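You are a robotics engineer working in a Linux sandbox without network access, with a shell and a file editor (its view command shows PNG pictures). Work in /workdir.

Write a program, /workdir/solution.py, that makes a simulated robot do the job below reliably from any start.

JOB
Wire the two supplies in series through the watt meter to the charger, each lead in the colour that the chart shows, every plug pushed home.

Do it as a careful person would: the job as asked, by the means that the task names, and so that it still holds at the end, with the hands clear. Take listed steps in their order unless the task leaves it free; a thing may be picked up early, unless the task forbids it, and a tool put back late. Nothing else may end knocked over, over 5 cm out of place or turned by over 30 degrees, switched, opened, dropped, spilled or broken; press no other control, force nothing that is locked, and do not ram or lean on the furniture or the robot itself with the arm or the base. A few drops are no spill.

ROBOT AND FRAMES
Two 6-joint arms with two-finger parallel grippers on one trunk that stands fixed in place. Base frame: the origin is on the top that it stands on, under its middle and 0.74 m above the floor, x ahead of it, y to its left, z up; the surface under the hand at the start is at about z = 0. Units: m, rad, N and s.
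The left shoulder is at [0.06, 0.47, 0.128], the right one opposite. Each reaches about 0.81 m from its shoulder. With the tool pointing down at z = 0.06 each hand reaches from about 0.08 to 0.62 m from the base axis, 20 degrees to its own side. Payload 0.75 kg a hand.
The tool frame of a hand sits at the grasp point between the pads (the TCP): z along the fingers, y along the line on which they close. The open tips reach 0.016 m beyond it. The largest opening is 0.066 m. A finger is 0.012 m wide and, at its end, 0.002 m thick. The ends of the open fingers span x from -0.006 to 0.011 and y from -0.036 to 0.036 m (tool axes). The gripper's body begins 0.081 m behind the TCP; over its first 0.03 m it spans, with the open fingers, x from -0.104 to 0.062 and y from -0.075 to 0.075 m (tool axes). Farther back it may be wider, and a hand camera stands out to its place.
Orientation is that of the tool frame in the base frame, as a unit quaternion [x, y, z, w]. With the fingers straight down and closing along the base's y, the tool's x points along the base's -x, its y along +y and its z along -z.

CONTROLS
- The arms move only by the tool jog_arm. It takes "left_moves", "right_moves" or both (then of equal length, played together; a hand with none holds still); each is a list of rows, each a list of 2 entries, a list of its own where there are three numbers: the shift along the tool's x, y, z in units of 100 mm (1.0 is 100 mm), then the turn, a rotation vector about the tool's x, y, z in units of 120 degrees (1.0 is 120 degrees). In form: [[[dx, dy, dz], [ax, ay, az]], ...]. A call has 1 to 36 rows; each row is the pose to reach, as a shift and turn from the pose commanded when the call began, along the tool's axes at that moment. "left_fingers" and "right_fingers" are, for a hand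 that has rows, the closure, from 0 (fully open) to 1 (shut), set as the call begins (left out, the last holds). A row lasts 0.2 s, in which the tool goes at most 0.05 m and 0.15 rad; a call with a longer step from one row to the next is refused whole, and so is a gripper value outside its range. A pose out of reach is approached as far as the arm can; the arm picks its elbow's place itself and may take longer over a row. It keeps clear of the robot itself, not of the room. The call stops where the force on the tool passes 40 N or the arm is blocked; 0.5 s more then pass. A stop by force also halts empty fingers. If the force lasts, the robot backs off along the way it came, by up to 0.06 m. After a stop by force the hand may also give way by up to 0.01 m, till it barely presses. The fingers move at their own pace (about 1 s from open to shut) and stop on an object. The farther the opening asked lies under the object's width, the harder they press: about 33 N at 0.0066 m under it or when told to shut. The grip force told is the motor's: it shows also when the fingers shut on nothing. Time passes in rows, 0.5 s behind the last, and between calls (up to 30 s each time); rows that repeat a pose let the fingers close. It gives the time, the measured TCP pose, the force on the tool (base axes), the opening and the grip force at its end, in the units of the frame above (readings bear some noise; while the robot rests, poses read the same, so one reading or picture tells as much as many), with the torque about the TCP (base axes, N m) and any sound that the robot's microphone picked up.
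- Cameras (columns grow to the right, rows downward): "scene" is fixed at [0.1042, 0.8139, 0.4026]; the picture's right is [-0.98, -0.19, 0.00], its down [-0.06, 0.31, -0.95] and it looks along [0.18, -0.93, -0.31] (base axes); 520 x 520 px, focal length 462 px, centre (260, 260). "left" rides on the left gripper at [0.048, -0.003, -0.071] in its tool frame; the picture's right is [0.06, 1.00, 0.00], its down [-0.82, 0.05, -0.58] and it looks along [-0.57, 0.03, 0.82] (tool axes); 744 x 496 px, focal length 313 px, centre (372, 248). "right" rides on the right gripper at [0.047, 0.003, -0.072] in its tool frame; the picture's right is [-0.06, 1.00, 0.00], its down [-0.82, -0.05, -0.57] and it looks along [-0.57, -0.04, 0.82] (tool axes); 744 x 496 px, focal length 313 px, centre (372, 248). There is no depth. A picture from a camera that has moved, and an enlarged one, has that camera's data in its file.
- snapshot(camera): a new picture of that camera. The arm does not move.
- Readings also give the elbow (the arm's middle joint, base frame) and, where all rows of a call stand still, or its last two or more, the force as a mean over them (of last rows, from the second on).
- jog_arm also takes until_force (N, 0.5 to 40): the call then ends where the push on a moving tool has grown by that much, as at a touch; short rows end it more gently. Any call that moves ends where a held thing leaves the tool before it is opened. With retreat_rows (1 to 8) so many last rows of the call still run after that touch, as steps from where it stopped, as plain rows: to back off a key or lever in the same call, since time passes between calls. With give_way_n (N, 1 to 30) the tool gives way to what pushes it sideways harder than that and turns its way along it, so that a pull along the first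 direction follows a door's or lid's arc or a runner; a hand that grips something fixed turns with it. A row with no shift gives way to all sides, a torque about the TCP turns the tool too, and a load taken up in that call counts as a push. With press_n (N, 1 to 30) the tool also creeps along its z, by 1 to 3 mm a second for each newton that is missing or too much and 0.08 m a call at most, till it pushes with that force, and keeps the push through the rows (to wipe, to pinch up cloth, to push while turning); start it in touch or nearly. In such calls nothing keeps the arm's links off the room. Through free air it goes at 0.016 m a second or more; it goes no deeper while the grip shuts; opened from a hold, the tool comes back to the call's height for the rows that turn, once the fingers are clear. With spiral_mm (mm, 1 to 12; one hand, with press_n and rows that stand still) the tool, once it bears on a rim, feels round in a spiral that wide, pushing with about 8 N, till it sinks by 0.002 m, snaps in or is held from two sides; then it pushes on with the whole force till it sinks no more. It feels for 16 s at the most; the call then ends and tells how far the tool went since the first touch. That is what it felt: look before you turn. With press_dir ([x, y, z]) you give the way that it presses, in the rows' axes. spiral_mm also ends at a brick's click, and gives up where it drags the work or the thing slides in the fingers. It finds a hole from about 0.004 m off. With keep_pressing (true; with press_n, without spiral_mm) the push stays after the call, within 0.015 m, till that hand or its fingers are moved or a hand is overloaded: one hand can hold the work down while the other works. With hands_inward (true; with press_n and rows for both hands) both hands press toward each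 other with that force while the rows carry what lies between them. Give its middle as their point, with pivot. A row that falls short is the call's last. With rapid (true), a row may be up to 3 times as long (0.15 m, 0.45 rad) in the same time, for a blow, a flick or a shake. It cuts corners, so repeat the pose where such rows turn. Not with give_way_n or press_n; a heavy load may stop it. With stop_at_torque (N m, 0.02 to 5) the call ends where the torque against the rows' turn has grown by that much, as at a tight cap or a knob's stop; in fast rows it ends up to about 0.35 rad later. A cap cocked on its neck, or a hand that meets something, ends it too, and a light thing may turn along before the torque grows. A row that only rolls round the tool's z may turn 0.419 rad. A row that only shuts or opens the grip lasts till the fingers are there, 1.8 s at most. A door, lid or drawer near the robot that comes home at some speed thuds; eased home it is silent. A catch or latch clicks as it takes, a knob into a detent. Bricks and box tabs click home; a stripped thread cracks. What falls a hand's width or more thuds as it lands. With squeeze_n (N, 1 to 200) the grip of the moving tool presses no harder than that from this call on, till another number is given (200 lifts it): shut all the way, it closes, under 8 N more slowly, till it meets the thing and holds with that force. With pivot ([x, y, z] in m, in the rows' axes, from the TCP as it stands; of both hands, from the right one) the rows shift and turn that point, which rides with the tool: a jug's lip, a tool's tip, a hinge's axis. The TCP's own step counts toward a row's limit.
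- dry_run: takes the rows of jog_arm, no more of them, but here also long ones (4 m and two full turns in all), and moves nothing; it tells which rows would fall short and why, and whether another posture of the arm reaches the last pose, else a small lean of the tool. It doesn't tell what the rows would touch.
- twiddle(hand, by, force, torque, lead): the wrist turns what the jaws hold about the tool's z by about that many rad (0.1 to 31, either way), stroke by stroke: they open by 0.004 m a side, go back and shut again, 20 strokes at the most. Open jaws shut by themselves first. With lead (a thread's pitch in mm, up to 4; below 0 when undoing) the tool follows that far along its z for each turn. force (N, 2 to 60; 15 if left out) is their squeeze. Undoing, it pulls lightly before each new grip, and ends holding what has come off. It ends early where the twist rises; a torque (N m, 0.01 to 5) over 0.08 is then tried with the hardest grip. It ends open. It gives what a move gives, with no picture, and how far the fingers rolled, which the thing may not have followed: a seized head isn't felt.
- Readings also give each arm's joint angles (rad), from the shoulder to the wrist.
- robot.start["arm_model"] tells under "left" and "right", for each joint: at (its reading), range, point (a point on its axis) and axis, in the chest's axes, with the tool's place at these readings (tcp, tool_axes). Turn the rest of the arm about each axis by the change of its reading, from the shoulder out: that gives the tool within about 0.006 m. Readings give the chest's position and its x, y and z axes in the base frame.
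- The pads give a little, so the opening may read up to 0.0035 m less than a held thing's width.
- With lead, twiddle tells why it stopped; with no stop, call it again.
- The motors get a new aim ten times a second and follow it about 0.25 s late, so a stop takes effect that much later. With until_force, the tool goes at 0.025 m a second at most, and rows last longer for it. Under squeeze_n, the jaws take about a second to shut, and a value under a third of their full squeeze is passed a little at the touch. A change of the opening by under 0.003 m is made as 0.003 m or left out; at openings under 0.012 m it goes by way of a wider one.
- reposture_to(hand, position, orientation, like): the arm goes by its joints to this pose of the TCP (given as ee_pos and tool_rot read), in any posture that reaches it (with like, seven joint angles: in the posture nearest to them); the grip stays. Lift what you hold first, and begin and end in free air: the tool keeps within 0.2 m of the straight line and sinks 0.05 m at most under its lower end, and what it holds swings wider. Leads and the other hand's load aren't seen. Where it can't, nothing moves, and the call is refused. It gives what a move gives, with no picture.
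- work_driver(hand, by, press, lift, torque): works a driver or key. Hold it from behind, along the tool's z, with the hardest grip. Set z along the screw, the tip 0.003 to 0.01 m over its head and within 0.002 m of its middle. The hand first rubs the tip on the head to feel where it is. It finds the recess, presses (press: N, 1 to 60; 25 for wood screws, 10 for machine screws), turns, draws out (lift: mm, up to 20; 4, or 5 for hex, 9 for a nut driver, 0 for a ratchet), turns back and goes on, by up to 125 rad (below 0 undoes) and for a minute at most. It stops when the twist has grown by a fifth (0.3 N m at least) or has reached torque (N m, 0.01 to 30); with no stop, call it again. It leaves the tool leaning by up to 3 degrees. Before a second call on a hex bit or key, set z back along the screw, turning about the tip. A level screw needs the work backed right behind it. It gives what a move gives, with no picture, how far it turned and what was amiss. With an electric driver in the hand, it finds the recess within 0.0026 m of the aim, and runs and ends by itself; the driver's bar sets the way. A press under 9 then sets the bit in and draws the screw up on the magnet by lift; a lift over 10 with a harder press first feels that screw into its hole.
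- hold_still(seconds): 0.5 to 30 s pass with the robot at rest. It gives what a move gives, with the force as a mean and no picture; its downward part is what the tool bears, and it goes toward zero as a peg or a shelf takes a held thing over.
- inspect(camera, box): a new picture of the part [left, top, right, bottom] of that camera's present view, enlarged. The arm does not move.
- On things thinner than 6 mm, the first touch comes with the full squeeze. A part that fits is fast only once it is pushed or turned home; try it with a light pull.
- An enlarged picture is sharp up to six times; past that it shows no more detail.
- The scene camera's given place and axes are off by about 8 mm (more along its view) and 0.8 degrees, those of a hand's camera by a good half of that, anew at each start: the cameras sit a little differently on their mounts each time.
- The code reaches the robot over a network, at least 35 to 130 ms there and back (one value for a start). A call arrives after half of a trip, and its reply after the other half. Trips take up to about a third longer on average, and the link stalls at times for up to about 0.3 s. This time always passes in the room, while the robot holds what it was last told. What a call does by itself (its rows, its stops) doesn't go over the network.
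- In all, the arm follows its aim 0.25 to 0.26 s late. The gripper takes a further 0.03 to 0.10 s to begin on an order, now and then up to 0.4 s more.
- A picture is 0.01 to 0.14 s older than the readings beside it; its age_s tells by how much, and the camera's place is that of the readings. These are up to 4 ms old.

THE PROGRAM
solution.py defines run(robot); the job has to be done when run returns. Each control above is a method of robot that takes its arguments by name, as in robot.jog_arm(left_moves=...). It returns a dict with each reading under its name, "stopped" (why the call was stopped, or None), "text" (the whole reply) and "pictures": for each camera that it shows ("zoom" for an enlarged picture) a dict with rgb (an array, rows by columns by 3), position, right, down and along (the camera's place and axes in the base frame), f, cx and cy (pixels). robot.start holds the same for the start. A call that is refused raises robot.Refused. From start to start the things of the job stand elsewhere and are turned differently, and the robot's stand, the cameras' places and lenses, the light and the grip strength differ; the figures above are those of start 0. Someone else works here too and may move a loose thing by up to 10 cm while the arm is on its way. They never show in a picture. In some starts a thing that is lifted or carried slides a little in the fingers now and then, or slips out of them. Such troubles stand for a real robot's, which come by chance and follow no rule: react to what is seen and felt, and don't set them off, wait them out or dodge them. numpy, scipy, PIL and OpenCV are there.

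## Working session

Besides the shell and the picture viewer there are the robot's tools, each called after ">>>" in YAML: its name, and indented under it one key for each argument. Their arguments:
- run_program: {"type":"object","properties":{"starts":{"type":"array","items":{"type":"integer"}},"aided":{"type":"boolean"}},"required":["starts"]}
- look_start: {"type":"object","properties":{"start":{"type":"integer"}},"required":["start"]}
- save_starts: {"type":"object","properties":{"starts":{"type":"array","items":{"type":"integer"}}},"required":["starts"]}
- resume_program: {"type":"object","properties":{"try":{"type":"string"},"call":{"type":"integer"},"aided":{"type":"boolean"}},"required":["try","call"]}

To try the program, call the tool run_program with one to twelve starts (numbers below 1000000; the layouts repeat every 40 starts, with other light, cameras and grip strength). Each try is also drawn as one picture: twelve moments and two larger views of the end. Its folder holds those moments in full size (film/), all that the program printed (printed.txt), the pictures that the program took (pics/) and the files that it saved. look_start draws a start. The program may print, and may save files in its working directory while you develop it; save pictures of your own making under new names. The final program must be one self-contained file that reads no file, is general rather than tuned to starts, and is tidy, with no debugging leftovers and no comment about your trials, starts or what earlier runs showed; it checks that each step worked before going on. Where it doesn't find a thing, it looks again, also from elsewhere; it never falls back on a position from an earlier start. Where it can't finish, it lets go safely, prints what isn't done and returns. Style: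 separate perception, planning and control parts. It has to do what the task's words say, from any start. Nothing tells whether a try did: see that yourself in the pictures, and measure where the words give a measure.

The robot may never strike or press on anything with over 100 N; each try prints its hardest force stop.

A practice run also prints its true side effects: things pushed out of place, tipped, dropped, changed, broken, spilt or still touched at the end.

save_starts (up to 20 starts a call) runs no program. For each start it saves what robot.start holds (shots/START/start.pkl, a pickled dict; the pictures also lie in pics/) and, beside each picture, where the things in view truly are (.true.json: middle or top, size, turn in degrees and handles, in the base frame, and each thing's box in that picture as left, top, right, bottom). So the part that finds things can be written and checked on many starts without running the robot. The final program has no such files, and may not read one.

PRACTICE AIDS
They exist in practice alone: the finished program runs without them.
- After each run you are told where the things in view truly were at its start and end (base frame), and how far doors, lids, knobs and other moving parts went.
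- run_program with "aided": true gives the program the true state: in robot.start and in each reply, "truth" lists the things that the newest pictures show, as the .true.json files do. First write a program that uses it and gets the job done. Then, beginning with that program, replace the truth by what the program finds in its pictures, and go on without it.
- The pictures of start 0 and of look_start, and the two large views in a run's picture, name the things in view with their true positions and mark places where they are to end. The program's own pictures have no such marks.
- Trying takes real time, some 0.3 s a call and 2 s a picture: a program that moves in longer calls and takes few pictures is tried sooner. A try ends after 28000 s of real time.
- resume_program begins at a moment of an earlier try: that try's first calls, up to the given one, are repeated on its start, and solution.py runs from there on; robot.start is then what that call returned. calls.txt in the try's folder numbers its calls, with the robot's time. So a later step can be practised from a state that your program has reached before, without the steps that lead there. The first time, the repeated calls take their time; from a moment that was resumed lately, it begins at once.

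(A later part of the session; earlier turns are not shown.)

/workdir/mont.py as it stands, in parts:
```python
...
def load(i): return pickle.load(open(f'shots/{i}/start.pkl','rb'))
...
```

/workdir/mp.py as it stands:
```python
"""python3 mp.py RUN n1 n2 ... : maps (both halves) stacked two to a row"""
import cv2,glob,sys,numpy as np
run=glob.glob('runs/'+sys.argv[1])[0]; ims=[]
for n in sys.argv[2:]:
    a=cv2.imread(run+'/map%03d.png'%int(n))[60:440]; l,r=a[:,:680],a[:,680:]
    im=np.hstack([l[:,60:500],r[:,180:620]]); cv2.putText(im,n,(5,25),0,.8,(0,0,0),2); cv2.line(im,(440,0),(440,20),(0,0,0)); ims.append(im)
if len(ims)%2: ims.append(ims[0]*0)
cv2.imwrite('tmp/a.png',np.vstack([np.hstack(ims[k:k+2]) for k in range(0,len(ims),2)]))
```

>>> run_program:
  starts: [247,208,211,212,215,217,219,220,222,228,229,231]
  aided: true

```text
start 247: the program ran to its end; ended at 1683 s after 819 calls; force stops 0; side effects: none; picture: runs/034_start247/film.png
truly, at the start (base frame, m): yellow lead middle [0.116, 0.084, 0.004]; yellow banana plug middle [0.18, 0.167, 0.007], turned -56.0 degrees; yellow banana plug middle [0.219, 0.117, 0.007], turned -56.0 degrees; black lead middle [0.081, 0.23, 0.003]; black banana plug middle [0.175, 0.279, 0.007], turned -79.0 degrees; black banana plug middle [0.186, 0.219, 0.007], turned -79.0 degrees; red lead middle [0.158, -0.139, 0.003]; red banana plug middle [0.229, -0.06, 0.007], turned -57.0 degrees; red banana plug middle [0.262, -0.113, 0.007], turned -57.0 degrees; black lead middle [0.118, 0.02, 0.004]; black banana plug middle [0.216, 0.058, 0.007], turned -88.0 degrees; black banana plug middle [0.224, -0.006, 0.007], turned -87.0 degrees; red lead middle [0.069, -0.221, 0.003]; red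 banana plug middle [0.172, -0.194, 0.007], turned -92.0 degrees; red banana plug middle [0.169, -0.256, 0.007], turned -92.0 degrees; charging rig middle [0.405, 0.019, 0.043], turned -88.0 degrees
truly, at the end (base frame, m): yellow lead middle [0.212, 0.177, 0.021]; yellow banana plug middle [0.3, 0.238, 0.042], turned -88.0 degrees; yellow banana plug middle [0.302, 0.183, 0.042], turned -88.0 degrees; black lead middle [0.214, 0.175, 0.024]; black banana plug middle [0.299, 0.277, 0.042], turned -88.0 degrees; black banana plug middle [0.306, 0.079, 0.042], turned -89.0 degrees; red lead middle [0.206, 0.09, 0.028]; red banana plug middle [0.303, 0.143, 0.042], turned -88.0 degrees; red banana plug middle [0.307, 0.039, 0.042], turned -88.0 degrees; black lead middle [0.214, -0.079, 0.023]; black banana plug middle [0.309, -0.013, 0.042], turned -89.0 degrees; black banana plug middle [0.313, -0.137, 0.042], turned -88.0 degrees; red lead middle [0.215, -0.12, 0.022]; red banana plug middle [0.31, -0.053, 0.042], turned -88.0 degrees; red banana plug middle [0.314, -0.177, 0.042], turned -88.0 degrees
result True
filled 10 steps 27 retries 0 again 0 setbacks 10

start 208: the program ran to its end; ended at 1230 s after 619 calls; force stops 0; side effects: none; picture: runs/034_start208/film.png
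truly, at the start (base frame, m): yellow lead middle [0.117, 0.065, 0.003]; yellow banana plug middle [0.199, 0.133, 0.007], turned -67.0 degrees; yellow banana plug middle [0.223, 0.076, 0.007], turned -67.0 degrees; black lead middle [0.105, 0.247, 0.003]; black banana plug middle [0.207, 0.276, 0.007], turned -91.0 degrees; black banana plug middle [0.206, 0.214, 0.007], turned -91.0 degrees; red lead middle [0.136, -0.077, 0.006]; red banana plug middle [0.221, -0.132, 0.007], turned -142.0 degrees; red banana plug middle [0.184, -0.176, 0.007], turned -139.0 degrees; black lead middle [0.152, -0.044, 0.003]; black banana plug middle [0.255, -0.016, 0.007], turned -91.0 degrees; black banana plug middle [0.252, -0.077, 0.007], turned -91.0 degrees; red lead middle [0.097, -0.294, 0.003]; red banana plug middle [0.193, -0.247, 0.007], turned -81.0 degrees; red banana plug middle [0.202, -0.309, 0.007], turned -81.0 degrees; charging rig middle [0.399, -0.035, 0.043], turned -91.0 degrees
truly, at the end (base frame, m): yellow lead middle [0.203, 0.153, 0.024]; yellow banana plug middle [0.303, 0.189, 0.042], turned -90.0 degrees; yellow banana plug middle [0.303, 0.134, 0.042], turned -90.0 degrees; black lead middle [0.222, 0.133, 0.026]; black banana plug middle [0.303, 0.229, 0.042], turned -90.0 degrees; black banana plug middle [0.302, 0.03, 0.042], turned -91.0 degrees; red lead middle [0.203, 0.043, 0.025]; red banana plug middle [0.302, 0.094, 0.042], turned -91.0 degrees; red banana plug middle [0.301, -0.01, 0.042], turned -91.0 degrees; black lead middle [0.202, -0.123, 0.026]; black banana plug middle [0.301, -0.062, 0.042], turned -91.0 degrees; black banana plug middle [0.299, -0.186, 0.042], turned -91.0 degrees; red lead middle [0.202, -0.163, 0.024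]; red banana plug middle [0.3, -0.102, 0.042], turned -90.0 degrees; red banana plug middle [0.298, -0.226, 0.042], turned -91.0 degrees
result True
filled 10 steps 17 retries 0 again 0 setbacks 1

start 211: the program ran to its end; ended at 1183 s after 601 calls; force stops 0; side effects: none; picture: runs/034_start211/film.png
truly, at the start (base frame, m): yellow lead middle [0.17, 0.174, 0.003]; yellow banana plug middle [0.276, 0.166, 0.007], turned -111.0 degrees; yellow banana plug middle [0.253, 0.108, 0.007], turned -111.0 degrees; black lead middle [0.156, 0.305, 0.003]; black banana plug middle [0.261, 0.322, 0.007], turned -98.0 degrees; black banana plug middle [0.253, 0.261, 0.007], turned -98.0 degrees; red lead middle [0.195, -0.057, 0.003]; red banana plug middle [0.302, -0.053, 0.007], turned -105.0 degrees; red banana plug middle [0.284, -0.111, 0.007], turned -104.0 degrees; black lead middle [0.19, 0.041, 0.003]; black banana plug middle [0.296, 0.053, 0.007], turned -97.0 degrees; black banana plug middle [0.285, 0.005, 0.007], turned -94.0 degrees; red lead middle [0.186, -0.258, 0.003]; red banana plug middle [0.288, -0.227, 0.007], turned -90.0 degrees; red banana plug middle [0.288, -0.289, 0.007], turned -90.0 degrees; charging rig middle [0.452, 0.029, 0.043], turned -89.0 degrees
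truly, at the end (base frame, m): yellow lead middle [0.252, 0.215, 0.026]; yellow banana plug middle [0.352, 0.25, 0.042], turned -89.0 degrees; yellow banana plug middle [0.352, 0.195, 0.042], turned -89.0 degrees; black lead middle [0.275, 0.196, 0.027]; black banana plug middle [0.351, 0.29, 0.042], turned -89.0 degrees; black banana plug middle [0.354, 0.092, 0.042], turned -90.0 degrees; red lead middle [0.254, 0.102, 0.024]; red banana plug middle [0.353, 0.155, 0.042], turned -89.0 degrees; red banana plug middle [0.354, 0.051, 0.042], turned -90.0 degrees; black lead middle [0.256, -0.063, 0.023]; black banana plug middle [0.354, -0.001, 0.042], turned -89.0 degrees; black banana plug middle [0.354, -0.125, 0.042], turned -90.0 degrees; red lead middle [0.257, -0.103, 0.025]; red banana plug middle [0.355, -0.041, 0.042], turned -89.0 degrees; red banana plug middle [0.356, -0.165, 0.042], turned -90.0 degrees
result True
filled 10 steps 17 retries 0 again 0 setbacks 0

start 212: the program ran to its end; ended at 1117 s after 553 calls; force stops 0; side effects: none; picture: runs/034_start212/film.png
truly, at the start (base frame, m): yellow lead middle [0.133, 0.153, 0.004]; yellow banana plug middle [0.234, 0.169, 0.007], turned -100.0 degrees; yellow banana plug middle [0.23, 0.095, 0.007], turned -110.0 degrees; black lead middle [0.197, 0.232, 0.003]; black banana plug middle [0.292, 0.282, 0.007], turned -79.0 degrees; black banana plug middle [0.302, 0.221, 0.007], turned -79.0 degrees; red lead middle [0.158, -0.095, 0.003]; red banana plug middle [0.252, -0.046, 0.007], turned -79.0 degrees; red banana plug middle [0.264, -0.107, 0.007], turned -79.0 degrees; black lead middle [0.206, 0.076, 0.003]; black banana plug middle [0.312, 0.061, 0.007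], turned -115.0 degrees; black banana plug middle [0.286, 0.005, 0.007], turned -114.0 degrees; red lead middle [0.17, -0.194, 0.003]; red banana plug middle [0.276, -0.182, 0.007], turned -100.0 degrees; red banana plug middle [0.265, -0.243, 0.007], turned -100.0 degrees; charging rig middle [0.458, 0.067, 0.043], turned -90.0 degrees
truly, at the end (base frame, m): yellow lead middle [0.26, 0.262, 0.025]; yellow banana plug middle [0.36, 0.29, 0.042], turned -90.0 degrees; yellow banana plug middle [0.36, 0.235, 0.042], turned -90.0 degrees; black lead middle [0.271, 0.23, 0.025]; black banana plug middle [0.36, 0.329, 0.042], turned -89.0 degrees; black banana plug middle [0.36, 0.131, 0.042], turned -91.0 degrees; red lead middle [0.261, 0.143, 0.025]; red banana plug middle [0.36, 0.195, 0.042], turned -90.0 degrees; red banana plug middle [0.36, 0.091, 0.042], turned -90.0 degrees; black lead middle [0.262, -0.023, 0.024]; black banana plug middle [0.36, 0.039, 0.042], turned -90.0 degrees; black banana plug middle [0.359, -0.085, 0.042], turned -90.0 degrees; red lead middle [0.261, -0.063, 0.026]; red banana plug middle [0.36, -0.001, 0.042], turned -90.0 degrees; red banana plug middle [0.359, -0.125, 0.042], turned -90.0 degrees
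result True
filled 10 steps 10 retries 0 again 0 setbacks 0

start 215: the program ran to its end; ended at 1160 s after 587 calls; force stops 0; side effects: none; picture: runs/034_start215/film.png
truly, at the start (base frame, m): yellow lead middle [0.185, 0.114, 0.003]; yellow banana plug middle [0.261, 0.188, 0.007], turned -63.0 degrees; yellow banana plug middle [0.29, 0.133, 0.007], turned -63.0 degrees; black lead middle [0.179, 0.317, 0.003]; black banana plug middle [0.285, 0.322, 0.007], turned -105.0 degrees; black banana plug middle [0.27, 0.262, 0.007], turned -105.0 degrees; red lead middle [0.213, -0.101, 0.003]; red banana plug middle [0.314, -0.067, 0.007], turned -89.0 degrees; red banana plug middle [0.315, -0.129, 0.007], turned -89.0 degrees; black lead middle [0.201, 0.012, 0.003]; black banana plug middle [0.299, 0.052, 0.007], turned -85.0 degrees; black banana plug middle [0.305, -0.009, 0.007], turned -85.0 degrees; red lead middle [0.12, -0.17, 0.003]; red banana plug middle [0.226, -0.178, 0.007], turned -111.0 degrees; red banana plug middle [0.204, -0.236, 0.007], turned -111.0 degrees; charging rig middle [0.464, 0.052, 0.043], turned -90.0 degrees
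truly, at the end (base frame, m): yellow lead middle [0.266, 0.248, 0.023]; yellow banana plug middle [0.365, 0.274, 0.042], turned -90.0 degrees; yellow banana plug middle [0.366, 0.219, 0.042], turned -90.0 degrees; black lead middle [0.276, 0.213, 0.026]; black banana plug middle [0.365, 0.314, 0.042], turned -89.0 degrees; black banana plug middle [0.366, 0.116, 0.042], turned -90.0 degrees; red lead middle [0.266, 0.127, 0.026]; red banana plug middle [0.366, 0.179, 0.042], turned -90.0 degrees; red banana plug middle [0.366, 0.075, 0.042], turned -90.0 degrees; black lead middle [0.269, -0.039, 0.024]; black banana plug middle [0.367, 0.023, 0.042], turned -89.0 degrees; black banana plug middle [0.367, -0.101, 0.042], turned -90.0 degrees; red lead middle [0.269, -0.079, 0.026]; red banana plug middle [0.367, -0.017, 0.042], turned -90.0 degrees; red banana plug middle [0.367, -0.141, 0.042], turned -90.0 degrees
result True
filled 10 steps 14 retries 0 again 0 setbacks 0

start 217: the program ran to its end; ended at 943 s after 492 calls; force stops 0; side effects: none; picture: runs/034_start217/film.png
truly, at the start (base frame, m): yellow lead middle [0.164, 0.158, 0.003]; yellow banana plug middle [0.271, 0.171, 0.007], turned -98.0 degrees; yellow banana plug middle [0.258, 0.118, 0.007], turned -95.0 degrees; black lead middle [0.211, 0.212, 0.004]; black banana plug middle [0.298, 0.277, 0.007], turned -67.0 degrees; black banana plug middle [0.312, 0.223, 0.007], turned -66.0 degrees; red lead middle [0.148, -0.092, 0.003]; red banana plug middle [0.246, -0.05, 0.007], turned -84.0 degrees; red banana plug middle [0.253, -0.112, 0.007], turned -84.0 degrees; black lead middle [0.2, 0.063, 0.003]; black banana plug middle [0.304, 0.081, 0.007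], turned -97.0 degrees; black banana plug middle [0.297, 0.02, 0.007], turned -97.0 degrees; red lead middle [0.158, -0.25, 0.003]; red banana plug middle [0.247, -0.191, 0.007], turned -74.0 degrees; red banana plug middle [0.264, -0.251, 0.007], turned -74.0 degrees; charging rig middle [0.462, 0.071, 0.043], turned -90.0 degrees
truly, at the end (base frame, m): yellow lead middle [0.275, 0.278, 0.023]; yellow banana plug middle [0.364, 0.239, 0.042], turned -90.0 degrees; yellow banana plug middle [0.364, 0.294, 0.042], turned -90.0 degrees; black lead middle [0.275, 0.235, 0.023]; black banana plug middle [0.364, 0.334, 0.042], turned -89.0 degrees; black banana plug middle [0.364, 0.135, 0.042], turned -91.0 degrees; red lead middle [0.264, 0.147, 0.024]; red banana plug middle [0.363, 0.199, 0.042], turned -90.0 degrees; red banana plug middle [0.363, 0.095, 0.042], turned -90.0 degrees; black lead middle [0.265, -0.018, 0.024]; black banana plug middle [0.364, 0.043, 0.042], turned -90.0 degrees; black banana plug middle [0.362, -0.081, 0.042], turned -90.0 degrees; red lead middle [0.265, -0.059, 0.026]; red banana plug middle [0.364, 0.003, 0.042], turned -90.0 degrees; red banana plug middle [0.363, -0.121, 0.042], turned -90.0 degrees
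result True
filled 10 steps 10 retries 0 again 0 setbacks 0

start 219: the program ran to its end; ended at 1165 s after 589 calls; force stops 0; side effects: none; picture: runs/034_start219/film.png
truly, at the start (base frame, m): yellow lead middle [0.124, 0.048, 0.003]; yellow banana plug middle [0.19, 0.131, 0.007], turned -55.0 degrees; yellow banana plug middle [0.225, 0.08, 0.007], turned -55.0 degrees; black lead middle [0.111, 0.288, 0.003]; black banana plug middle [0.216, 0.273, 0.007], turned -115.0 degrees; black banana plug middle [0.19, 0.217, 0.007], turned -115.0 degrees; red lead middle [0.139, -0.113, 0.004]; red banana plug middle [0.237, -0.144, 0.007], turned -126.0 degrees; red banana plug middle [0.213, -0.19, 0.007], turned -121.0 degrees; black lead middle [0.156, -0.041, 0.004]; black banana plug middle [0.257, 0.002, 0.007], turned -82.0 degrees; black banana plug middle [0.258, -0.065, 0.007], turned -84.0 degrees; red lead middle [0.124, -0.259, 0.003]; red banana plug middle [0.228, -0.237, 0.007], turned -95.0 degrees; red banana plug middle [0.223, -0.299, 0.007], turned -95.0 degrees; charging rig middle [0.418, -0.027, 0.043], turned -90.0 degrees
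truly, at the end (base frame, m): yellow lead middle [0.219, 0.165, 0.026]; yellow banana plug middle [0.32, 0.195, 0.042], turned -90.0 degrees; yellow banana plug middle [0.32, 0.14, 0.042], turned -90.0 degrees; black lead middle [0.236, 0.143, 0.024]; black banana plug middle [0.319, 0.235, 0.042], turned -89.0 degrees; black banana plug middle [0.32, 0.036, 0.042], turned -91.0 degrees; red lead middle [0.227, 0.052, 0.036]; red banana plug middle [0.319, 0.1, 0.042], turned 90.0 degrees; red banana plug middle [0.32, -0.004, 0.042], turned 25.0 degrees; black lead middle [0.222, -0.118, 0.023]; black banana plug middle [0.32, -0.056, 0.042], turned -90.0 degrees; black banana plug middle [0.32, -0.18, 0.042], turned -90.0 degrees; red lead middle [0.221, -0.158, 0.025]; red banana plug middle [0.32, -0.096, 0.042], turned -90.0 degrees; red banana plug middle [0.32, -0.22, 0.042], turned -90.0 degrees
result True
filled 10 steps 14 retries 0 again 0 setbacks 0

start 220: the program ran to its end; ended at 1114 s after 573 calls; force stops 1, the hardest at 40 N; side effects: none; picture: runs/034_start220/film.png
truly, at the start (base frame, m): yellow lead middle [0.182, 0.189, 0.003]; yellow banana plug middle [0.288, 0.199, 0.007], turned -102.0 degrees; yellow banana plug middle [0.275, 0.138, 0.007], turned -102.0 degrees; black lead middle [0.227, 0.324, 0.003]; black banana plug middle [0.333, 0.326, 0.007], turned -106.0 degrees; black banana plug middle [0.317, 0.266, 0.007], turned -106.0 degrees; red lead middle [0.208, -0.082, 0.003]; red banana plug middle [0.311, -0.055, 0.007], turned -92.0 degrees; red banana plug middle [0.309, -0.117, 0.007], turned -92.0 degrees; black lead middle [0.228, 0.054, 0.003]; black banana plug middle [0.329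, 0.089, 0.007], turned -88.0 degrees; black banana plug middle [0.331, 0.027, 0.007], turned -88.0 degrees; red lead middle [0.178, -0.223, 0.003]; red banana plug middle [0.283, -0.204, 0.007], turned -96.0 degrees; red banana plug middle [0.276, -0.265, 0.007], turned -96.0 degrees; charging rig middle [0.467, 0.023, 0.043], turned -90.0 degrees
truly, at the end (base frame, m): yellow lead middle [0.285, 0.224, 0.024]; yellow banana plug middle [0.385, 0.25, 0.042], turned -92.0 degrees; yellow banana plug middle [0.383, 0.195, 0.042], turned -92.0 degrees; black lead middle [0.294, 0.194, 0.027]; black banana plug middle [0.387, 0.29, 0.042], turned -92.0 degrees; black banana plug middle [0.381, 0.091, 0.042], turned -92.0 degrees; red lead middle [0.282, 0.106, 0.021]; red banana plug middle [0.382, 0.155, 0.042], turned -92.0 degrees; red banana plug middle [0.379, 0.051, 0.042], turned -92.0 degrees; black lead middle [0.277, -0.06, 0.023]; black banana plug middle [0.377, -0.001, 0.042], turned -92.0 degrees; black banana plug middle [0.374, -0.125, 0.042], turned -92.0 degrees; red lead middle [0.276, -0.1, 0.025]; red banana plug middle [0.377, -0.041, 0.042], turned -92.0 degrees; red banana plug middle [0.372, -0.165, 0.042], turned -92.0 degrees
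result True
filled 10 steps 14 retries 0 again 0 setbacks 0

start 222: the program ran to its end; ended at 1447 s after 730 calls; force stops 0; side effects: none; picture: runs/034_start222/film.png
truly, at the start (base frame, m): yellow lead middle [0.184, 0.267, 0.003]; yellow banana plug middle [0.29, 0.253, 0.007], turned -113.0 degrees; yellow banana plug middle [0.264, 0.197, 0.007], turned -114.0 degrees; black lead middle [0.16, 0.347, 0.029]; black banana plug middle [0.248, 0.389, 0.007], turned 6.0 degrees; black banana plug middle [0.262, 0.329, 0.009], turned -10.0 degrees; red lead middle [0.158, -0.023, 0.003]; red banana plug middle [0.257, 0.016, 0.007], turned -85.0 degrees; red banana plug middle [0.262, -0.046, 0.007], turned -85.0 degrees; black lead middle [0.207, 0.135, 0.003]; black banana plug middle [0.314, 0.138, 0.007], turned -105.0 degrees; black banana plug middle [0.298, 0.079, 0.007], turned -105.0 degrees; red lead middle [0.192, -0.109, 0.003]; red banana plug middle [0.293, -0.077, 0.007], turned -90.0 degrees; red banana plug middle [0.294, -0.139, 0.007], turned -90.0 degrees; servo deck middle [0.415, -0.457, 0.01], turned -90.0 degrees
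truly, at the end (base frame, m): yellow lead middle [0.252, 0.299, 0.022]; yellow banana plug middle [0.35, 0.328, 0.042], turned -89.0 degrees; yellow banana plug middle [0.351, 0.273, 0.042], turned -89.0 degrees; black lead middle [0.261, 0.267, 0.03]; black banana plug middle [0.35, 0.368, 0.042], turned -89.0 degrees; black banana plug middle [0.352, 0.169, 0.042], turned -93.0 degrees; red lead middle [0.264, 0.181, 0.036]; red banana plug middle [0.352, 0.129, 0.042], turned -90.0 degrees; red banana plug middle [0.351, 0.233, 0.042], turned -89.0 degrees; black lead middle [0.255, 0.014, 0.026]; black banana plug middle [0.353, 0.077, 0.042], turned -89.0 degrees; black banana plug middle [0.354, -0.047, 0.042], turned -90.0 degrees; red lead middle [0.256, -0.026, 0.024]; red banana plug middle [0.353, 0.037, 0.042], turned -89.0 degrees; red banana plug middle [0.354, -0.087, 0.042], turned -90.0 degrees
result True
filled 10 steps 14 retries 1 again 0 setbacks 2

start 228: the program ran to its end; ended at 1499 s after 760 calls; force stops 0; side effects: none; picture: runs/034_start228/film.png
truly, at the start (base frame, m): yellow lead middle [0.131, 0.175, 0.003]; yellow banana plug middle [0.237, 0.168, 0.007], turned -110.0 degrees; yellow banana plug middle [0.215, 0.11, 0.007], turned -110.0 degrees; black lead middle [0.153, 0.29, 0.003]; black banana plug middle [0.258, 0.308, 0.007], turned -97.0 degrees; black banana plug middle [0.25, 0.247, 0.007], turned -97.0 degrees; red lead middle [0.135, -0.13, 0.003]; red banana plug middle [0.24, -0.112, 0.007], turned -98.0 degrees; red banana plug middle [0.232, -0.174, 0.007], turned -98.0 degrees; black lead middle [0.154, -0.025, 0.003]; black banana plug middle [0.257, 0.003, 0.007],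 turned -92.0 degrees; black banana plug middle [0.255, -0.059, 0.007], turned -92.0 degrees; red lead middle [0.137, -0.227, 0.003]; red banana plug middle [0.244, -0.222, 0.007], turned -104.0 degrees; red banana plug middle [0.228, -0.282, 0.007], turned -104.0 degrees; charging rig middle [0.4, 0.019, 0.043], turned -90.0 degrees
truly, at the end (base frame, m): yellow lead middle [0.203, 0.213, 0.022]; yellow banana plug middle [0.302, 0.241, 0.042], turned -90.0 degrees; yellow banana plug middle [0.302, 0.186, 0.042], turned -90.0 degrees; black lead middle [0.206, -0.073, 0.021]; black banana plug middle [0.302, -0.01, 0.042], turned -90.0 degrees; black banana plug middle [0.302, -0.134, 0.042], turned -90.0 degrees; red lead middle [0.203, 0.094, 0.027]; red banana plug middle [0.302, 0.146, 0.042], turned -90.0 degrees; red banana plug middle [0.302, 0.042, 0.042], turned -90.0 degrees; black lead middle [0.212, 0.182, 0.028]; black banana plug middle [0.302, 0.281, 0.042], turned -89.0 degrees; black banana plug middle [0.302, 0.082, 0.042], turned -91.0 degrees; red lead middle [0.217, -0.096, 0.024]; red banana plug middle [0.302, -0.05, 0.042], turned -90.0 degrees; red banana plug middle [0.303, -0.174, 0.042], turned -90.0 degrees
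result True
filled 10 steps 16 retries 0 again 0 setbacks 5

start 229: the program ran to its end; ended at 1217 s after 625 calls; force stops 0; side effects: none; picture: runs/034_start229/film.png
truly, at the start (base frame, m): yellow lead middle [0.2, 0.129, 0.004]; yellow banana plug middle [0.304, 0.155, 0.007], turned -93.0 degrees; yellow banana plug middle [0.299, 0.094, 0.007], turned -92.0 degrees; black lead middle [0.135, 0.261, 0.003]; black banana plug middle [0.237, 0.292, 0.007], turned -90.0 degrees; black banana plug middle [0.237, 0.23, 0.007], turned -90.0 degrees; red lead middle [0.186, -0.115, 0.003]; red banana plug middle [0.279, -0.063, 0.007], turned -78.0 degrees; red banana plug middle [0.292, -0.124, 0.007], turned -78.0 degrees; black lead middle [0.189, 0.072, 0.004]; black banana plug middle [0.289, 0.036, 0.007], turned -126.0 degrees; black banana plug middle [0.254, -0.011, 0.007], turned -124.0 degrees; red lead middle [0.23, -0.261, 0.003]; red banana plug middle [0.326, -0.213, 0.007], turned -80.0 degrees; red banana plug middle [0.336, -0.275, 0.007], turned -80.0 degrees; charging rig middle [0.467, 0.022, 0.043], turned -90.0 degrees
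truly, at the end (base frame, m): yellow lead middle [0.271, 0.208, 0.022]; yellow banana plug middle [0.369, 0.245, 0.042], turned -90.0 degrees; yellow banana plug middle [0.369, 0.19, 0.042], turned -90.0 degrees; black lead middle [0.279, 0.185, 0.027]; black banana plug middle [0.369, 0.285, 0.042], turned -89.0 degrees; black banana plug middle [0.368, 0.086, 0.042], turned -91.0 degrees; red lead middle [0.27, 0.098, 0.027]; red banana plug middle [0.369, 0.15, 0.042], turned -90.0 degrees; red banana plug middle [0.37, 0.046, 0.042], turned -90.0 degrees; black lead middle [0.271, -0.068, 0.024]; black banana plug middle [0.369, -0.006, 0.042], turned -91.0 degrees; black banana plug middle [0.369, -0.13, 0.042], turned -90.0 degrees; red lead middle [0.272, -0.108, 0.023]; red banana plug middle [0.37, -0.046, 0.042], turned -90.0 degrees; red banana plug middle [0.37, -0.17, 0.042], turned -90.0 degrees
result True
filled 10 steps 16 retries 0 again 0 setbacks 0

start 231: the program ran to its end; ended at 1073 s after 550 calls; force stops 0; side effects: none; picture: runs/034_start231/film.png
truly, at the start (base frame, m): yellow lead middle [0.187, 0.176, 0.004]; yellow banana plug middle [0.288, 0.164, 0.007], turned -115.0 degrees; yellow banana plug middle [0.273, 0.109, 0.007], turned -113.0 degrees; black lead middle [0.188, 0.238, 0.004]; black banana plug middle [0.292, 0.277, 0.007], turned -83.0 degrees; black banana plug middle [0.285, 0.227, 0.007], turned -78.0 degrees; red lead middle [0.156, -0.058, 0.003]; red banana plug middle [0.262, -0.051, 0.007], turned -103.0 degrees; red banana plug middle [0.248, -0.111, 0.007], turned -103.0 degrees; black lead middle [0.195, 0.044, 0.003]; black banana plug middle [0.299, 0.064, 0.007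], turned -96.0 degrees; black banana plug middle [0.293, 0.002, 0.007], turned -96.0 degrees; red lead middle [0.158, -0.213, 0.003]; red banana plug middle [0.264, -0.207, 0.007], turned -104.0 degrees; red banana plug middle [0.249, -0.268, 0.007], turned -104.0 degrees; charging rig middle [0.453, -0.033, 0.043], turned -89.0 degrees
truly, at the end (base frame, m): yellow lead middle [0.276, 0.116, 0.032]; yellow banana plug middle [0.349, 0.187, 0.042], turned -88.0 degrees; yellow banana plug middle [0.351, 0.132, 0.042], turned -89.0 degrees; black lead middle [0.284, 0.113, 0.034]; black banana plug middle [0.348, 0.227, 0.042], turned -87.0 degrees; black banana plug middle [0.353, 0.029, 0.042], turned -89.0 degrees; red lead middle [0.255, 0.038, 0.021]; red banana plug middle [0.352, 0.092, 0.042], turned -88.0 degrees; red banana plug middle [0.354, -0.011, 0.042], turned -89.0 degrees; black lead middle [0.259, -0.128, 0.024]; black banana plug middle [0.355, -0.064, 0.042], turned -88.0 degrees; black banana plug middle [0.359, -0.187, 0.042], turned -89.0 degrees; red lead middle [0.26, -0.168, 0.025]; red banana plug middle [0.356, -0.104, 0.042], turned -88.0 degrees; red banana plug middle [0.359, -0.227, 0.042], turned -89.0 degrees
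result True
filled 10 steps 12 retries 0 again 0 setbacks 0
```

```bash
cd /workdir; for s in 247 228 222 208 220; do echo "== $s"; grep -E "STEP|SETBACK|snag|RETRY|AGAIN|SHORT|NOSNAP|chart" runs/034_start$s/notes.txt | cut -c1-150; done; grep -h chart runs/034_*/notes.txt | cut -c1-70; python3 - <<'EOF'
import pickle
L=pickle.load(open('/workdir/runs/034_start219/log.pkl','rb'))
for n,k,r in L[::-1]:
    T=[t for t in r.get('truth',[]) if 'red banana' in t['name']]
    if len(T)>=3: print(T); break
EOF
```

```text
== 247
35 chart 31 {('black', 'yellow', 'red', 'black', 'red')}
42 STEP left black [180.5 214.5] 8 meter in - cost 0.98 [22, 15, 0, 0, 28]
92 STEP left black [174.0 252.0] 75 supply 1 - cost -4.46 [22, 15, 0, 0, 28]
142 STEP left yellow [175.0 164.0] 37 drag[125. 151.][-30. -18.] cost 3.34 [0, 0, 0, 0, 20]
144 SETBACK the cable is not where it was
152 STEP left yellow [175.0 164.0] 37 drag[114. 127.][-30. -18.] cost 4.21 [0, 0, 0, 0, 20]
168 STEP left yellow [147.0 159.5] 47 supply 1 + cost 3.11 [25, 15, 0, 0, 21]
223 STEP left yellow [255.0 93.0] -27 drag[137. 145.][ 0. 35.] cost -2.99 [0, 0, 0, 0, 20]
239 STEP left yellow [234.0 99.0] -45 drag[118. 205.][30. 17.] cost 0.05 [0, 0, 0, 0, 20]
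255 STEP left yellow [230.5 119.5] -43 supply 2 - cost -2.48 [15, 27, 0, 0, 28]
261 SETBACK the fingers didn't shut on the plug alone
270 STEP left yellow [230.5 114.5] -47 drag[137. 189.][ 0. 35.] cost -2.36 [0, 0, 0, 0, 20]
286 STEP left yellow [215.5 131.5] -52 supply 2 - cost -3.56 [15, 27, 0, 0, 28]
292 SETBACK the fingers didn't shut on the plug alone
301 STEP left yellow [217.5 125.5] -54 drag[146. 194.][ 0. 60.] cost 0.03 [0, 0, 0, 0, 20]
318 STEP left yellow [220.0 180.5] -39 supply 2 - cost -0.71 [19, 15, 0, 0, 28]
324 SETBACK the fingers didn't shut on the plug alone
333 STEP left yellow [221.0 171.0] -38 supply 2 - cost 1.50 [19, 15, 0, 0, 28]
371 STEP left red [220.5 -52.5] 37 supply 2 + cost 3.64 [22, 15, 0, 0, 28]
382 snag [3.0 -18.0 1.0] [204.5 -60.1 79.1]
383 SETBACK the lead snagged
397 STEP left red [205.0 -69.0] 35 supply 2 + cost 3.56 [22, 15, 0, 0, 28]
407 snag [2.0 -16.0 -1.0] [200.0 -67.4 71.5]
408 SETBACK the lead snagged
421 STEP left red [213.0 -70.5] 33 supply 2 + cost 4.34 [25, 15, 0, 0, 28]
468 STEP left red [216.5 -18.5] -54 meter in + cost -5.95 [22, 15, 0, 0, 28]
508 STEP right red [165.0 -202.0] 0 meter out + cost 0.00 [22, 15, 0, 0, 28]
553 STEP right red [179.0 -239.5] -77 charger + cost -6.00 [22, 15, 0, 0, 28]
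604 STEP left black [168.5 108.5] -77 drag[128. 262.][ -0. -90.] cost 3.96 [0, 0, 0, 0, 20]
624 STEP right black [138.0 20.0] -75 charger - cost 0.04 [22, 15, 0, 0, 28]
632 snag [-2.0 -12.0 -0.0] [131.4 53.7 23.1]
633 SETBACK the lead snagged
642 STEP right black [135.0 28.0] -75 charger - cost 0.32 [22, 15, 0, 0, 28]
649 snag [-2.0 -15.0 1.0] [128.3 46.7 25.1]
650 SETBACK the lead snagged
659 STEP right black [134.5 28.5] -77 charger - cost 1.11 [25, 15, 0, 0, 28]
714 STEP left black [257.5 163.0] 58 drag[211.  13.][ -0. -90.] cost 3.34 [0, 0, 0, 0, 20]
722 snag [-4.0 12.0 -1.0] [209.4 -47.9 21.0]
723 SETBACK the lead snagged
732 STEP left black [203.0 146.0] 90 drag[190.  36.][ -60. -104.] cost -2.29 [0, 0, 0, 0, 20]
740 snag [3.0 18.0 0.0] [174.1 -19.2 17.6]
741 SETBACK the lead snagged
750 STEP right black [204.5 144.0] 88 drag[180.  -5.][  -0. -120.] cost -2.18 [0, 0, 0, 0, 20]
769 STEP right black [240.5 -9.5] 18 meter out - cost -5.87 [22, 15, 0, 0, 28]
== 228
35 chart 28 {('black', 'yellow', 'red', 'black', 'red')}
42 STEP left yellow [241.5 172.0] -22 supply 1 + cost 0.91 [22, 15, 0, 0, 28]
93 STEP left yellow [223.0 115.5] -48 supply 2 - cost -5.88 [22, 15, 0, 0, 28]
146 STEP left black [260.0 13.5] 0 supply 1 - cost 0.00 [22, 15, 0, 0, 28]
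206 STEP left red [247.5 -106.0] -5 supply 2 + cost 2.12 [22, 15, 0, 0, 28]
269 STEP left red [197.0 -23.5] -67 meter in + cost -5.98 [22, 15, 0, 0, 28]
318 STEP right red [248.5 -218.5] -13 meter out + cost 0.01 [22, 15, 0, 0, 28]
384 STEP right red [218.0 -220.5] -62 charger + cost -5.99 [22, 15, 0, 0, 28]
447 STEP left black [202.0 113.0] -63 meter in - cost -5.66 [22, 15, 0, 0, 28]
493 STEP left black [258.5 313.0] -2 meter out - cost 2.68 [22, 15, 0, 0, 28]
545 STEP right black [248.0 60.0] 82 drag[234. -28.][-52. -30.] cost -3.66 [0, 0, 0, 0, 20]
562 STEP right black [298.5 -12.0] 12 drag[243. -34.][-30. -18.] cost 5.11 [0, 0, 0, 0, 20]
580 STEP left black [280.0 -31.0] -133 drag[238.   9.][-78.  45.] cost 14.12 [0, 0, 0, 0, 20]
592 snag [9.0 -3.0 -3.0] [240.4 11.4 45.7]
593 SETBACK the lead snagged
602 STEP left black [274.5 -38.0] -150 drag[240.  11.][-78.  45.] cost 9.77 [0, 0, 0, 0, 20]
614 snag [10.0 -5.0 -3.0] [241.9 11.9 44.1]
615 SETBACK the lead snagged
636 SETBACK no loose plug is in sight and within reach
655 SETBACK no loose plug is in sight and within reach
663 STEP right black [272.5 -40.0] -148 drag[244. -46.][-90.   0.] cost 10.02 [0, 0, 0, 0, 20]
672 snag [6.0 -5.0 -1.0] [174.5 -48.2 23.4]
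673 SETBACK the lead snagged
682 STEP right black [280.5 -26.0] 17 drag[167. -60.][ -0. -60.] cost 1.59 [0, 0, 0, 0, 20]
701 STEP right black [280.5 -111.5] -18 charger - cost -5.89 [22, 15, 0, 0, 28]
== 222
35 chart 0 set()
37 chart 30 {('black', 'yellow', 'red', 'black', 'red')}
56 STEP left black [261.5 325.5] -10 meter in - cost 0.98 [22, 15, 0, 0, 28]
116 STEP left black [247.0 338.0] 58 supply 1 - cost -4.47 [22, 15, 0, 0, 28]
177 STEP left yellow [287.0 255.0] -20 supply 1 + cost 0.00 [22, 15, 0, 0, 28]
230 STEP left yellow [267.0 198.0] -48 drag[185. 273.][ 0. 35.] cost -3.60 [0, 0, 0, 0, 20]
258 STEP left yellow [250.5 223.5] -62 drag[193. 292.][ 0. 60.] cost -2.95 [0, 0, 0, 0, 20]
287 STEP left yellow [260.5 221.5] -54 supply 2 - cost -5.36 [22, 15, -12, 0, 21]
339 STEP left red [254.0 26.0] 7 supply 2 + cost 2.34 [25, 15, 0, 0, 28]
363 SETBACK the plug has turned too far in the fingers
389 STEP left red [243.0 24.0] 32 supply 2 + cost 3.17 [15, 27, 0, 0, 28]
411 SETBACK the plug has turned too far in the fingers
435 STEP left red [212.5 6.5] 32 supply 2 + cost 2.07 [22, 15, 0, 0, 28]
483 STEP left red [223.0 121.0] -87 meter in + cost -4.61 [25, 15, 0, 0, 28]
525 STEP left red [292.0 -72.5] 5 meter out + cost 0.14 [22, 15, 0, 0, 28]
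564 RETRY
596 STEP right red [283.5 -116.0] -47 charger + cost -6.00 [22, 15, 0, 0, 28]
637 STEP left black [290.0 88.0] -35 charger - cost 0.23 [22, 15, 0, 0, 28]
680 STEP left black [300.5 102.0] 43 meter out - cost -6.00 [22, 15, 0, 0, 28]
== 208
35 chart 0 set()
37 chart 31 {('black', 'yellow', 'red', 'black', 'red')}
44 STEP left yellow [194.5 129.5] -153 supply 1 + cost 0.13 [22, 15, 0, 0, 28]
47 SETBACK the plug doesn't lie as it was mapped
56 STEP left yellow [199.0 132.0] 27 supply 1 + cost 0.30 [22, 15, 0, 0, 28]
107 STEP left yellow [235.5 78.5] -39 supply 2 - cost -5.95 [22, 15, 0, 0, 28]
157 STEP left black [207.0 280.0] 3 supply 1 - cost 0.73 [22, 15, 0, 0, 28]
197 STEP left red [222.5 -116.5] -50 supply 2 + cost 1.96 [22, 15, 0, 0, 28]
257 STEP right red [163.5 -87.0] -75 meter in + cost -5.81 [22, 15, 0, 0, 28]
305 STEP left black [281.0 180.0] -2 drag[221. 180.][-30. -18.] cost -1.36 [0, 0, 0, 0, 20]
321 STEP left black [259.0 146.0] -25 drag[204. 171.][-30.  17.] cost -1.94 [0, 0, 0, 0, 20]
337 STEP right red [193.5 -243.0] 10 meter out + cost 0.02 [22, 15, 0, 0, 28]
382 STEP right red [203.0 -268.5] -63 charger + cost -6.00 [22, 15, 0, 0, 28]
421 STEP left black [247.5 139.0] -37 drag[195. 171.][-30.  17.] cost -2.08 [0, 0, 0, 0, 20]
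437 STEP left black [220.5 136.5] -50 drag[136. 214.][-17.  30.] cost -1.52 [0, 0, 0, 0, 20]
453 STEP left black [208.5 134.5] -57 drag[124. 236.][18. 30.] cost -0.79 [0, 0, 0, 0, 20]
469 STEP left black [206.5 137.0] -57 drag[174. 289.][ 45. -78.] cost -1.66 [0, 0, 0, 0, 20]
487 STEP left black [242.5 58.5] -62 meter in - cost -5.94 [22, 15, 0, 0, 28]
530 STEP right black [243.0 -67.0] -40 charger - cost 0.00 [22, 15, 0, 0, 28]
574 STEP right black [259.5 -50.0] 33 meter out - cost -5.97 [22, 15, 0, 0, 28]
== 220
35 chart 32 {('black', 'yellow', 'red', 'black', 'red')}
42 STEP left yellow [286.0 194.0] -15 supply 1 + cost 0.09 [22, 15, 0, 0, 28]
99 STEP left yellow [287.5 128.5] -50 supply 2 - cost -6.00 [22, 15, 0, 0, 28]
138 STEP left red [305.0 -52.5] 0 supply 2 + cost 2.03 [22, 15, 0, 0, 28]
185 STEP left red [279.0 -21.0] -62 meter in + cost -4.40 [22, 15, 0, 0, 28]
225 STEP right black [329.0 25.5] -2 charger - cost 0.01 [22, 15, 0, 0, 28]
281 STEP right black [304.0 39.5] 50 meter out - cost -5.59 [25, 27, 0, 0, 28]
321 STEP right red [274.5 -203.0] -7 meter out + cost 0.01 [22, 15, 0, 0, 28]
365 STEP right red [263.5 -209.5] -67 charger + cost -6.00 [22, 15, 0, 0, 28]
415 STEP left black [335.0 325.5] -13 supply 1 - cost 0.63 [22, 15, 0, 0, 28]
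454 STEP left black [363.0 234.0] -7 drag[294. 236.][-30. -18.] cost -2.71 [0, 0, 0, 0, 20]
470 STEP left black [339.0 200.5] -25 drag[302. 216.][-30.  17.] cost -2.05 [0, 0, 0, 0, 20]
486 STEP left black [321.0 199.0] -36 drag[291. 225.][-30.  17.] cost -1.12 [0, 0, 0, 0, 20]
504 STEP left black [301.5 190.5] -52 drag[276. 221.][-17.  30.] cost -0.50 [0, 0, 0, 0, 20]
520 STEP left black [293.0 196.5] -53 meter in - cost -0.48 [25, 27, 0, -12, 21]
35 chart 0 set()
37 chart 31 {('black', 'yellow', 'red', 'black', 'red')}
35 chart 26 {('black', 'yellow', 'red', 'black', 'red')}
35 chart 32 {('black', 'yellow', 'red', 'black', 'red')}
35 chart 26 {('black', 'yellow', 'red', 'black', 'red')}
35 chart 32 {('black', 'yellow', 'red', 'black', 'red')}
35 chart 0 set()
37 chart 0 set()
39 chart 32 {('black', 'yellow', 'red', 'black', 'red')}
35 chart 32 {('black', 'yellow', 'red', 'black', 'red')}
35 chart 0 set()
37 chart 30 {('black', 'yellow', 'red', 'black', 'red')}
35 chart 28 {('black', 'yellow', 'red', 'black', 'red')}
35 chart 32 {('black', 'yellow', 'red', 'black', 'red')}
35 chart 31 {('black', 'yellow', 'red', 'black', 'red')}
35 chart 31 {('black', 'yellow', 'red', 'black', 'red')}
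[{'name': 'red banana plug', 'centre': [0.319, 0.1, 0.042], 'size': [0.013, 0.013, 0.055], 'yaw': 90.0, 'tilt': 90, 'foot_top_z': [0.035, 0.049]}, {'name': 'red banana plug', 'centre': [0.32, -0.004, 0.042], 'size': [0.013, 0.013, 0.055], 'yaw': 25.0, 'tilt': 90, 'foot_top_z': [0.035, 0.049]}, {'name': 'red banana plug', 'centre': [0.32, -0.096, 0.042], 'size': [0.013, 0.013, 0.055], 'yaw': -90.0, 'tilt': 90, 'foot_top_z': [0.035, 0.049]}, {'name': 'red banana plug', 'centre': [0.32, -0.22, 0.042], 'size': [0.013, 0.013, 0.055], 'yaw': -90.0, 'tilt': 91, 'foot_top_z': [0.035, 0.049]}]
```

View /workdir/runs/034_start219/film.png

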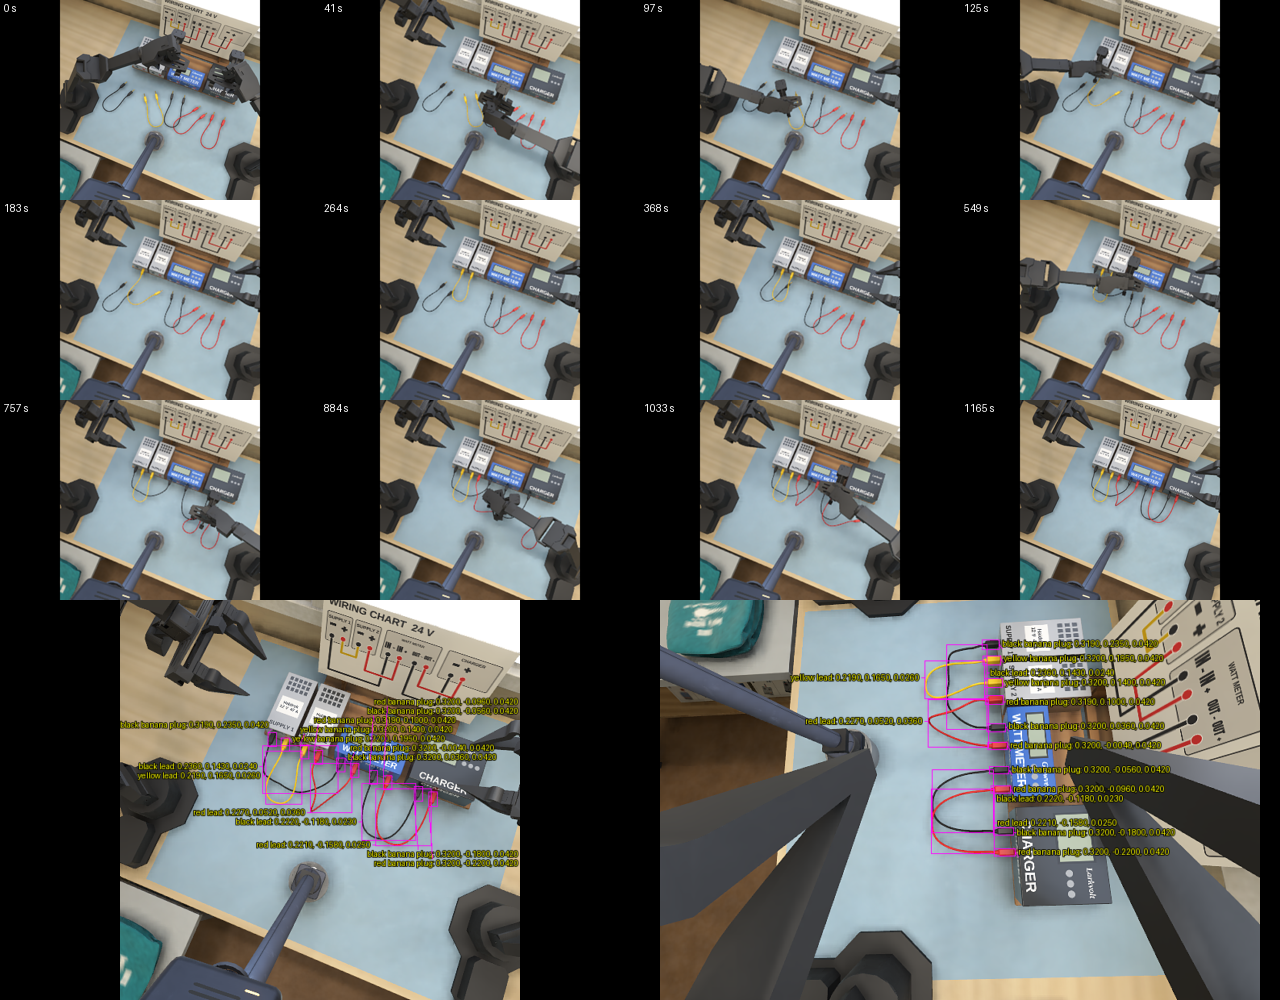

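```bash
cd /workdir && grep -E "bench|pairings" runs/034_start228/notes.txt | head -14 | cut -c1-140; python3 mp.py 034_start228 93 146 206 447 493 545 580 663
```

```text
42 pairings black [4.4 30.0 30.0]
42 pairings red [4.6 26.1 9.3]
42 bench True b1.27 b1.25 b1.14 b1.12 r1.30 r1.30 r1.29 r1.26 y1.29 y1.28
93 pairings black [30.1 30.1 14.9]
93 pairings red [4.5 26.1 9.0]
93 bench True b1.26 b1.12 b1.10 b0.94 r1.30 r1.29 r1.29 r1.26 y1.28
146 pairings black [31.7 30.5 21.4]
146 pairings red [4.7 26.1 9.4]
146 bench True b1.26 b1.14 b1.14 b0.96 r1.30 r1.30 r1.29 r1.27
206 pairings black [19.2 7.7 18.5]
206 pairings red [4.4 9.0 26.1]
206 bench True b1.27 b1.22 b1.00 r1.30 r1.30 r1.29 r1.26
257 pairings black [24.8 16.0 18.7]
257 pairings red [30.4 30.4 5.2]
```

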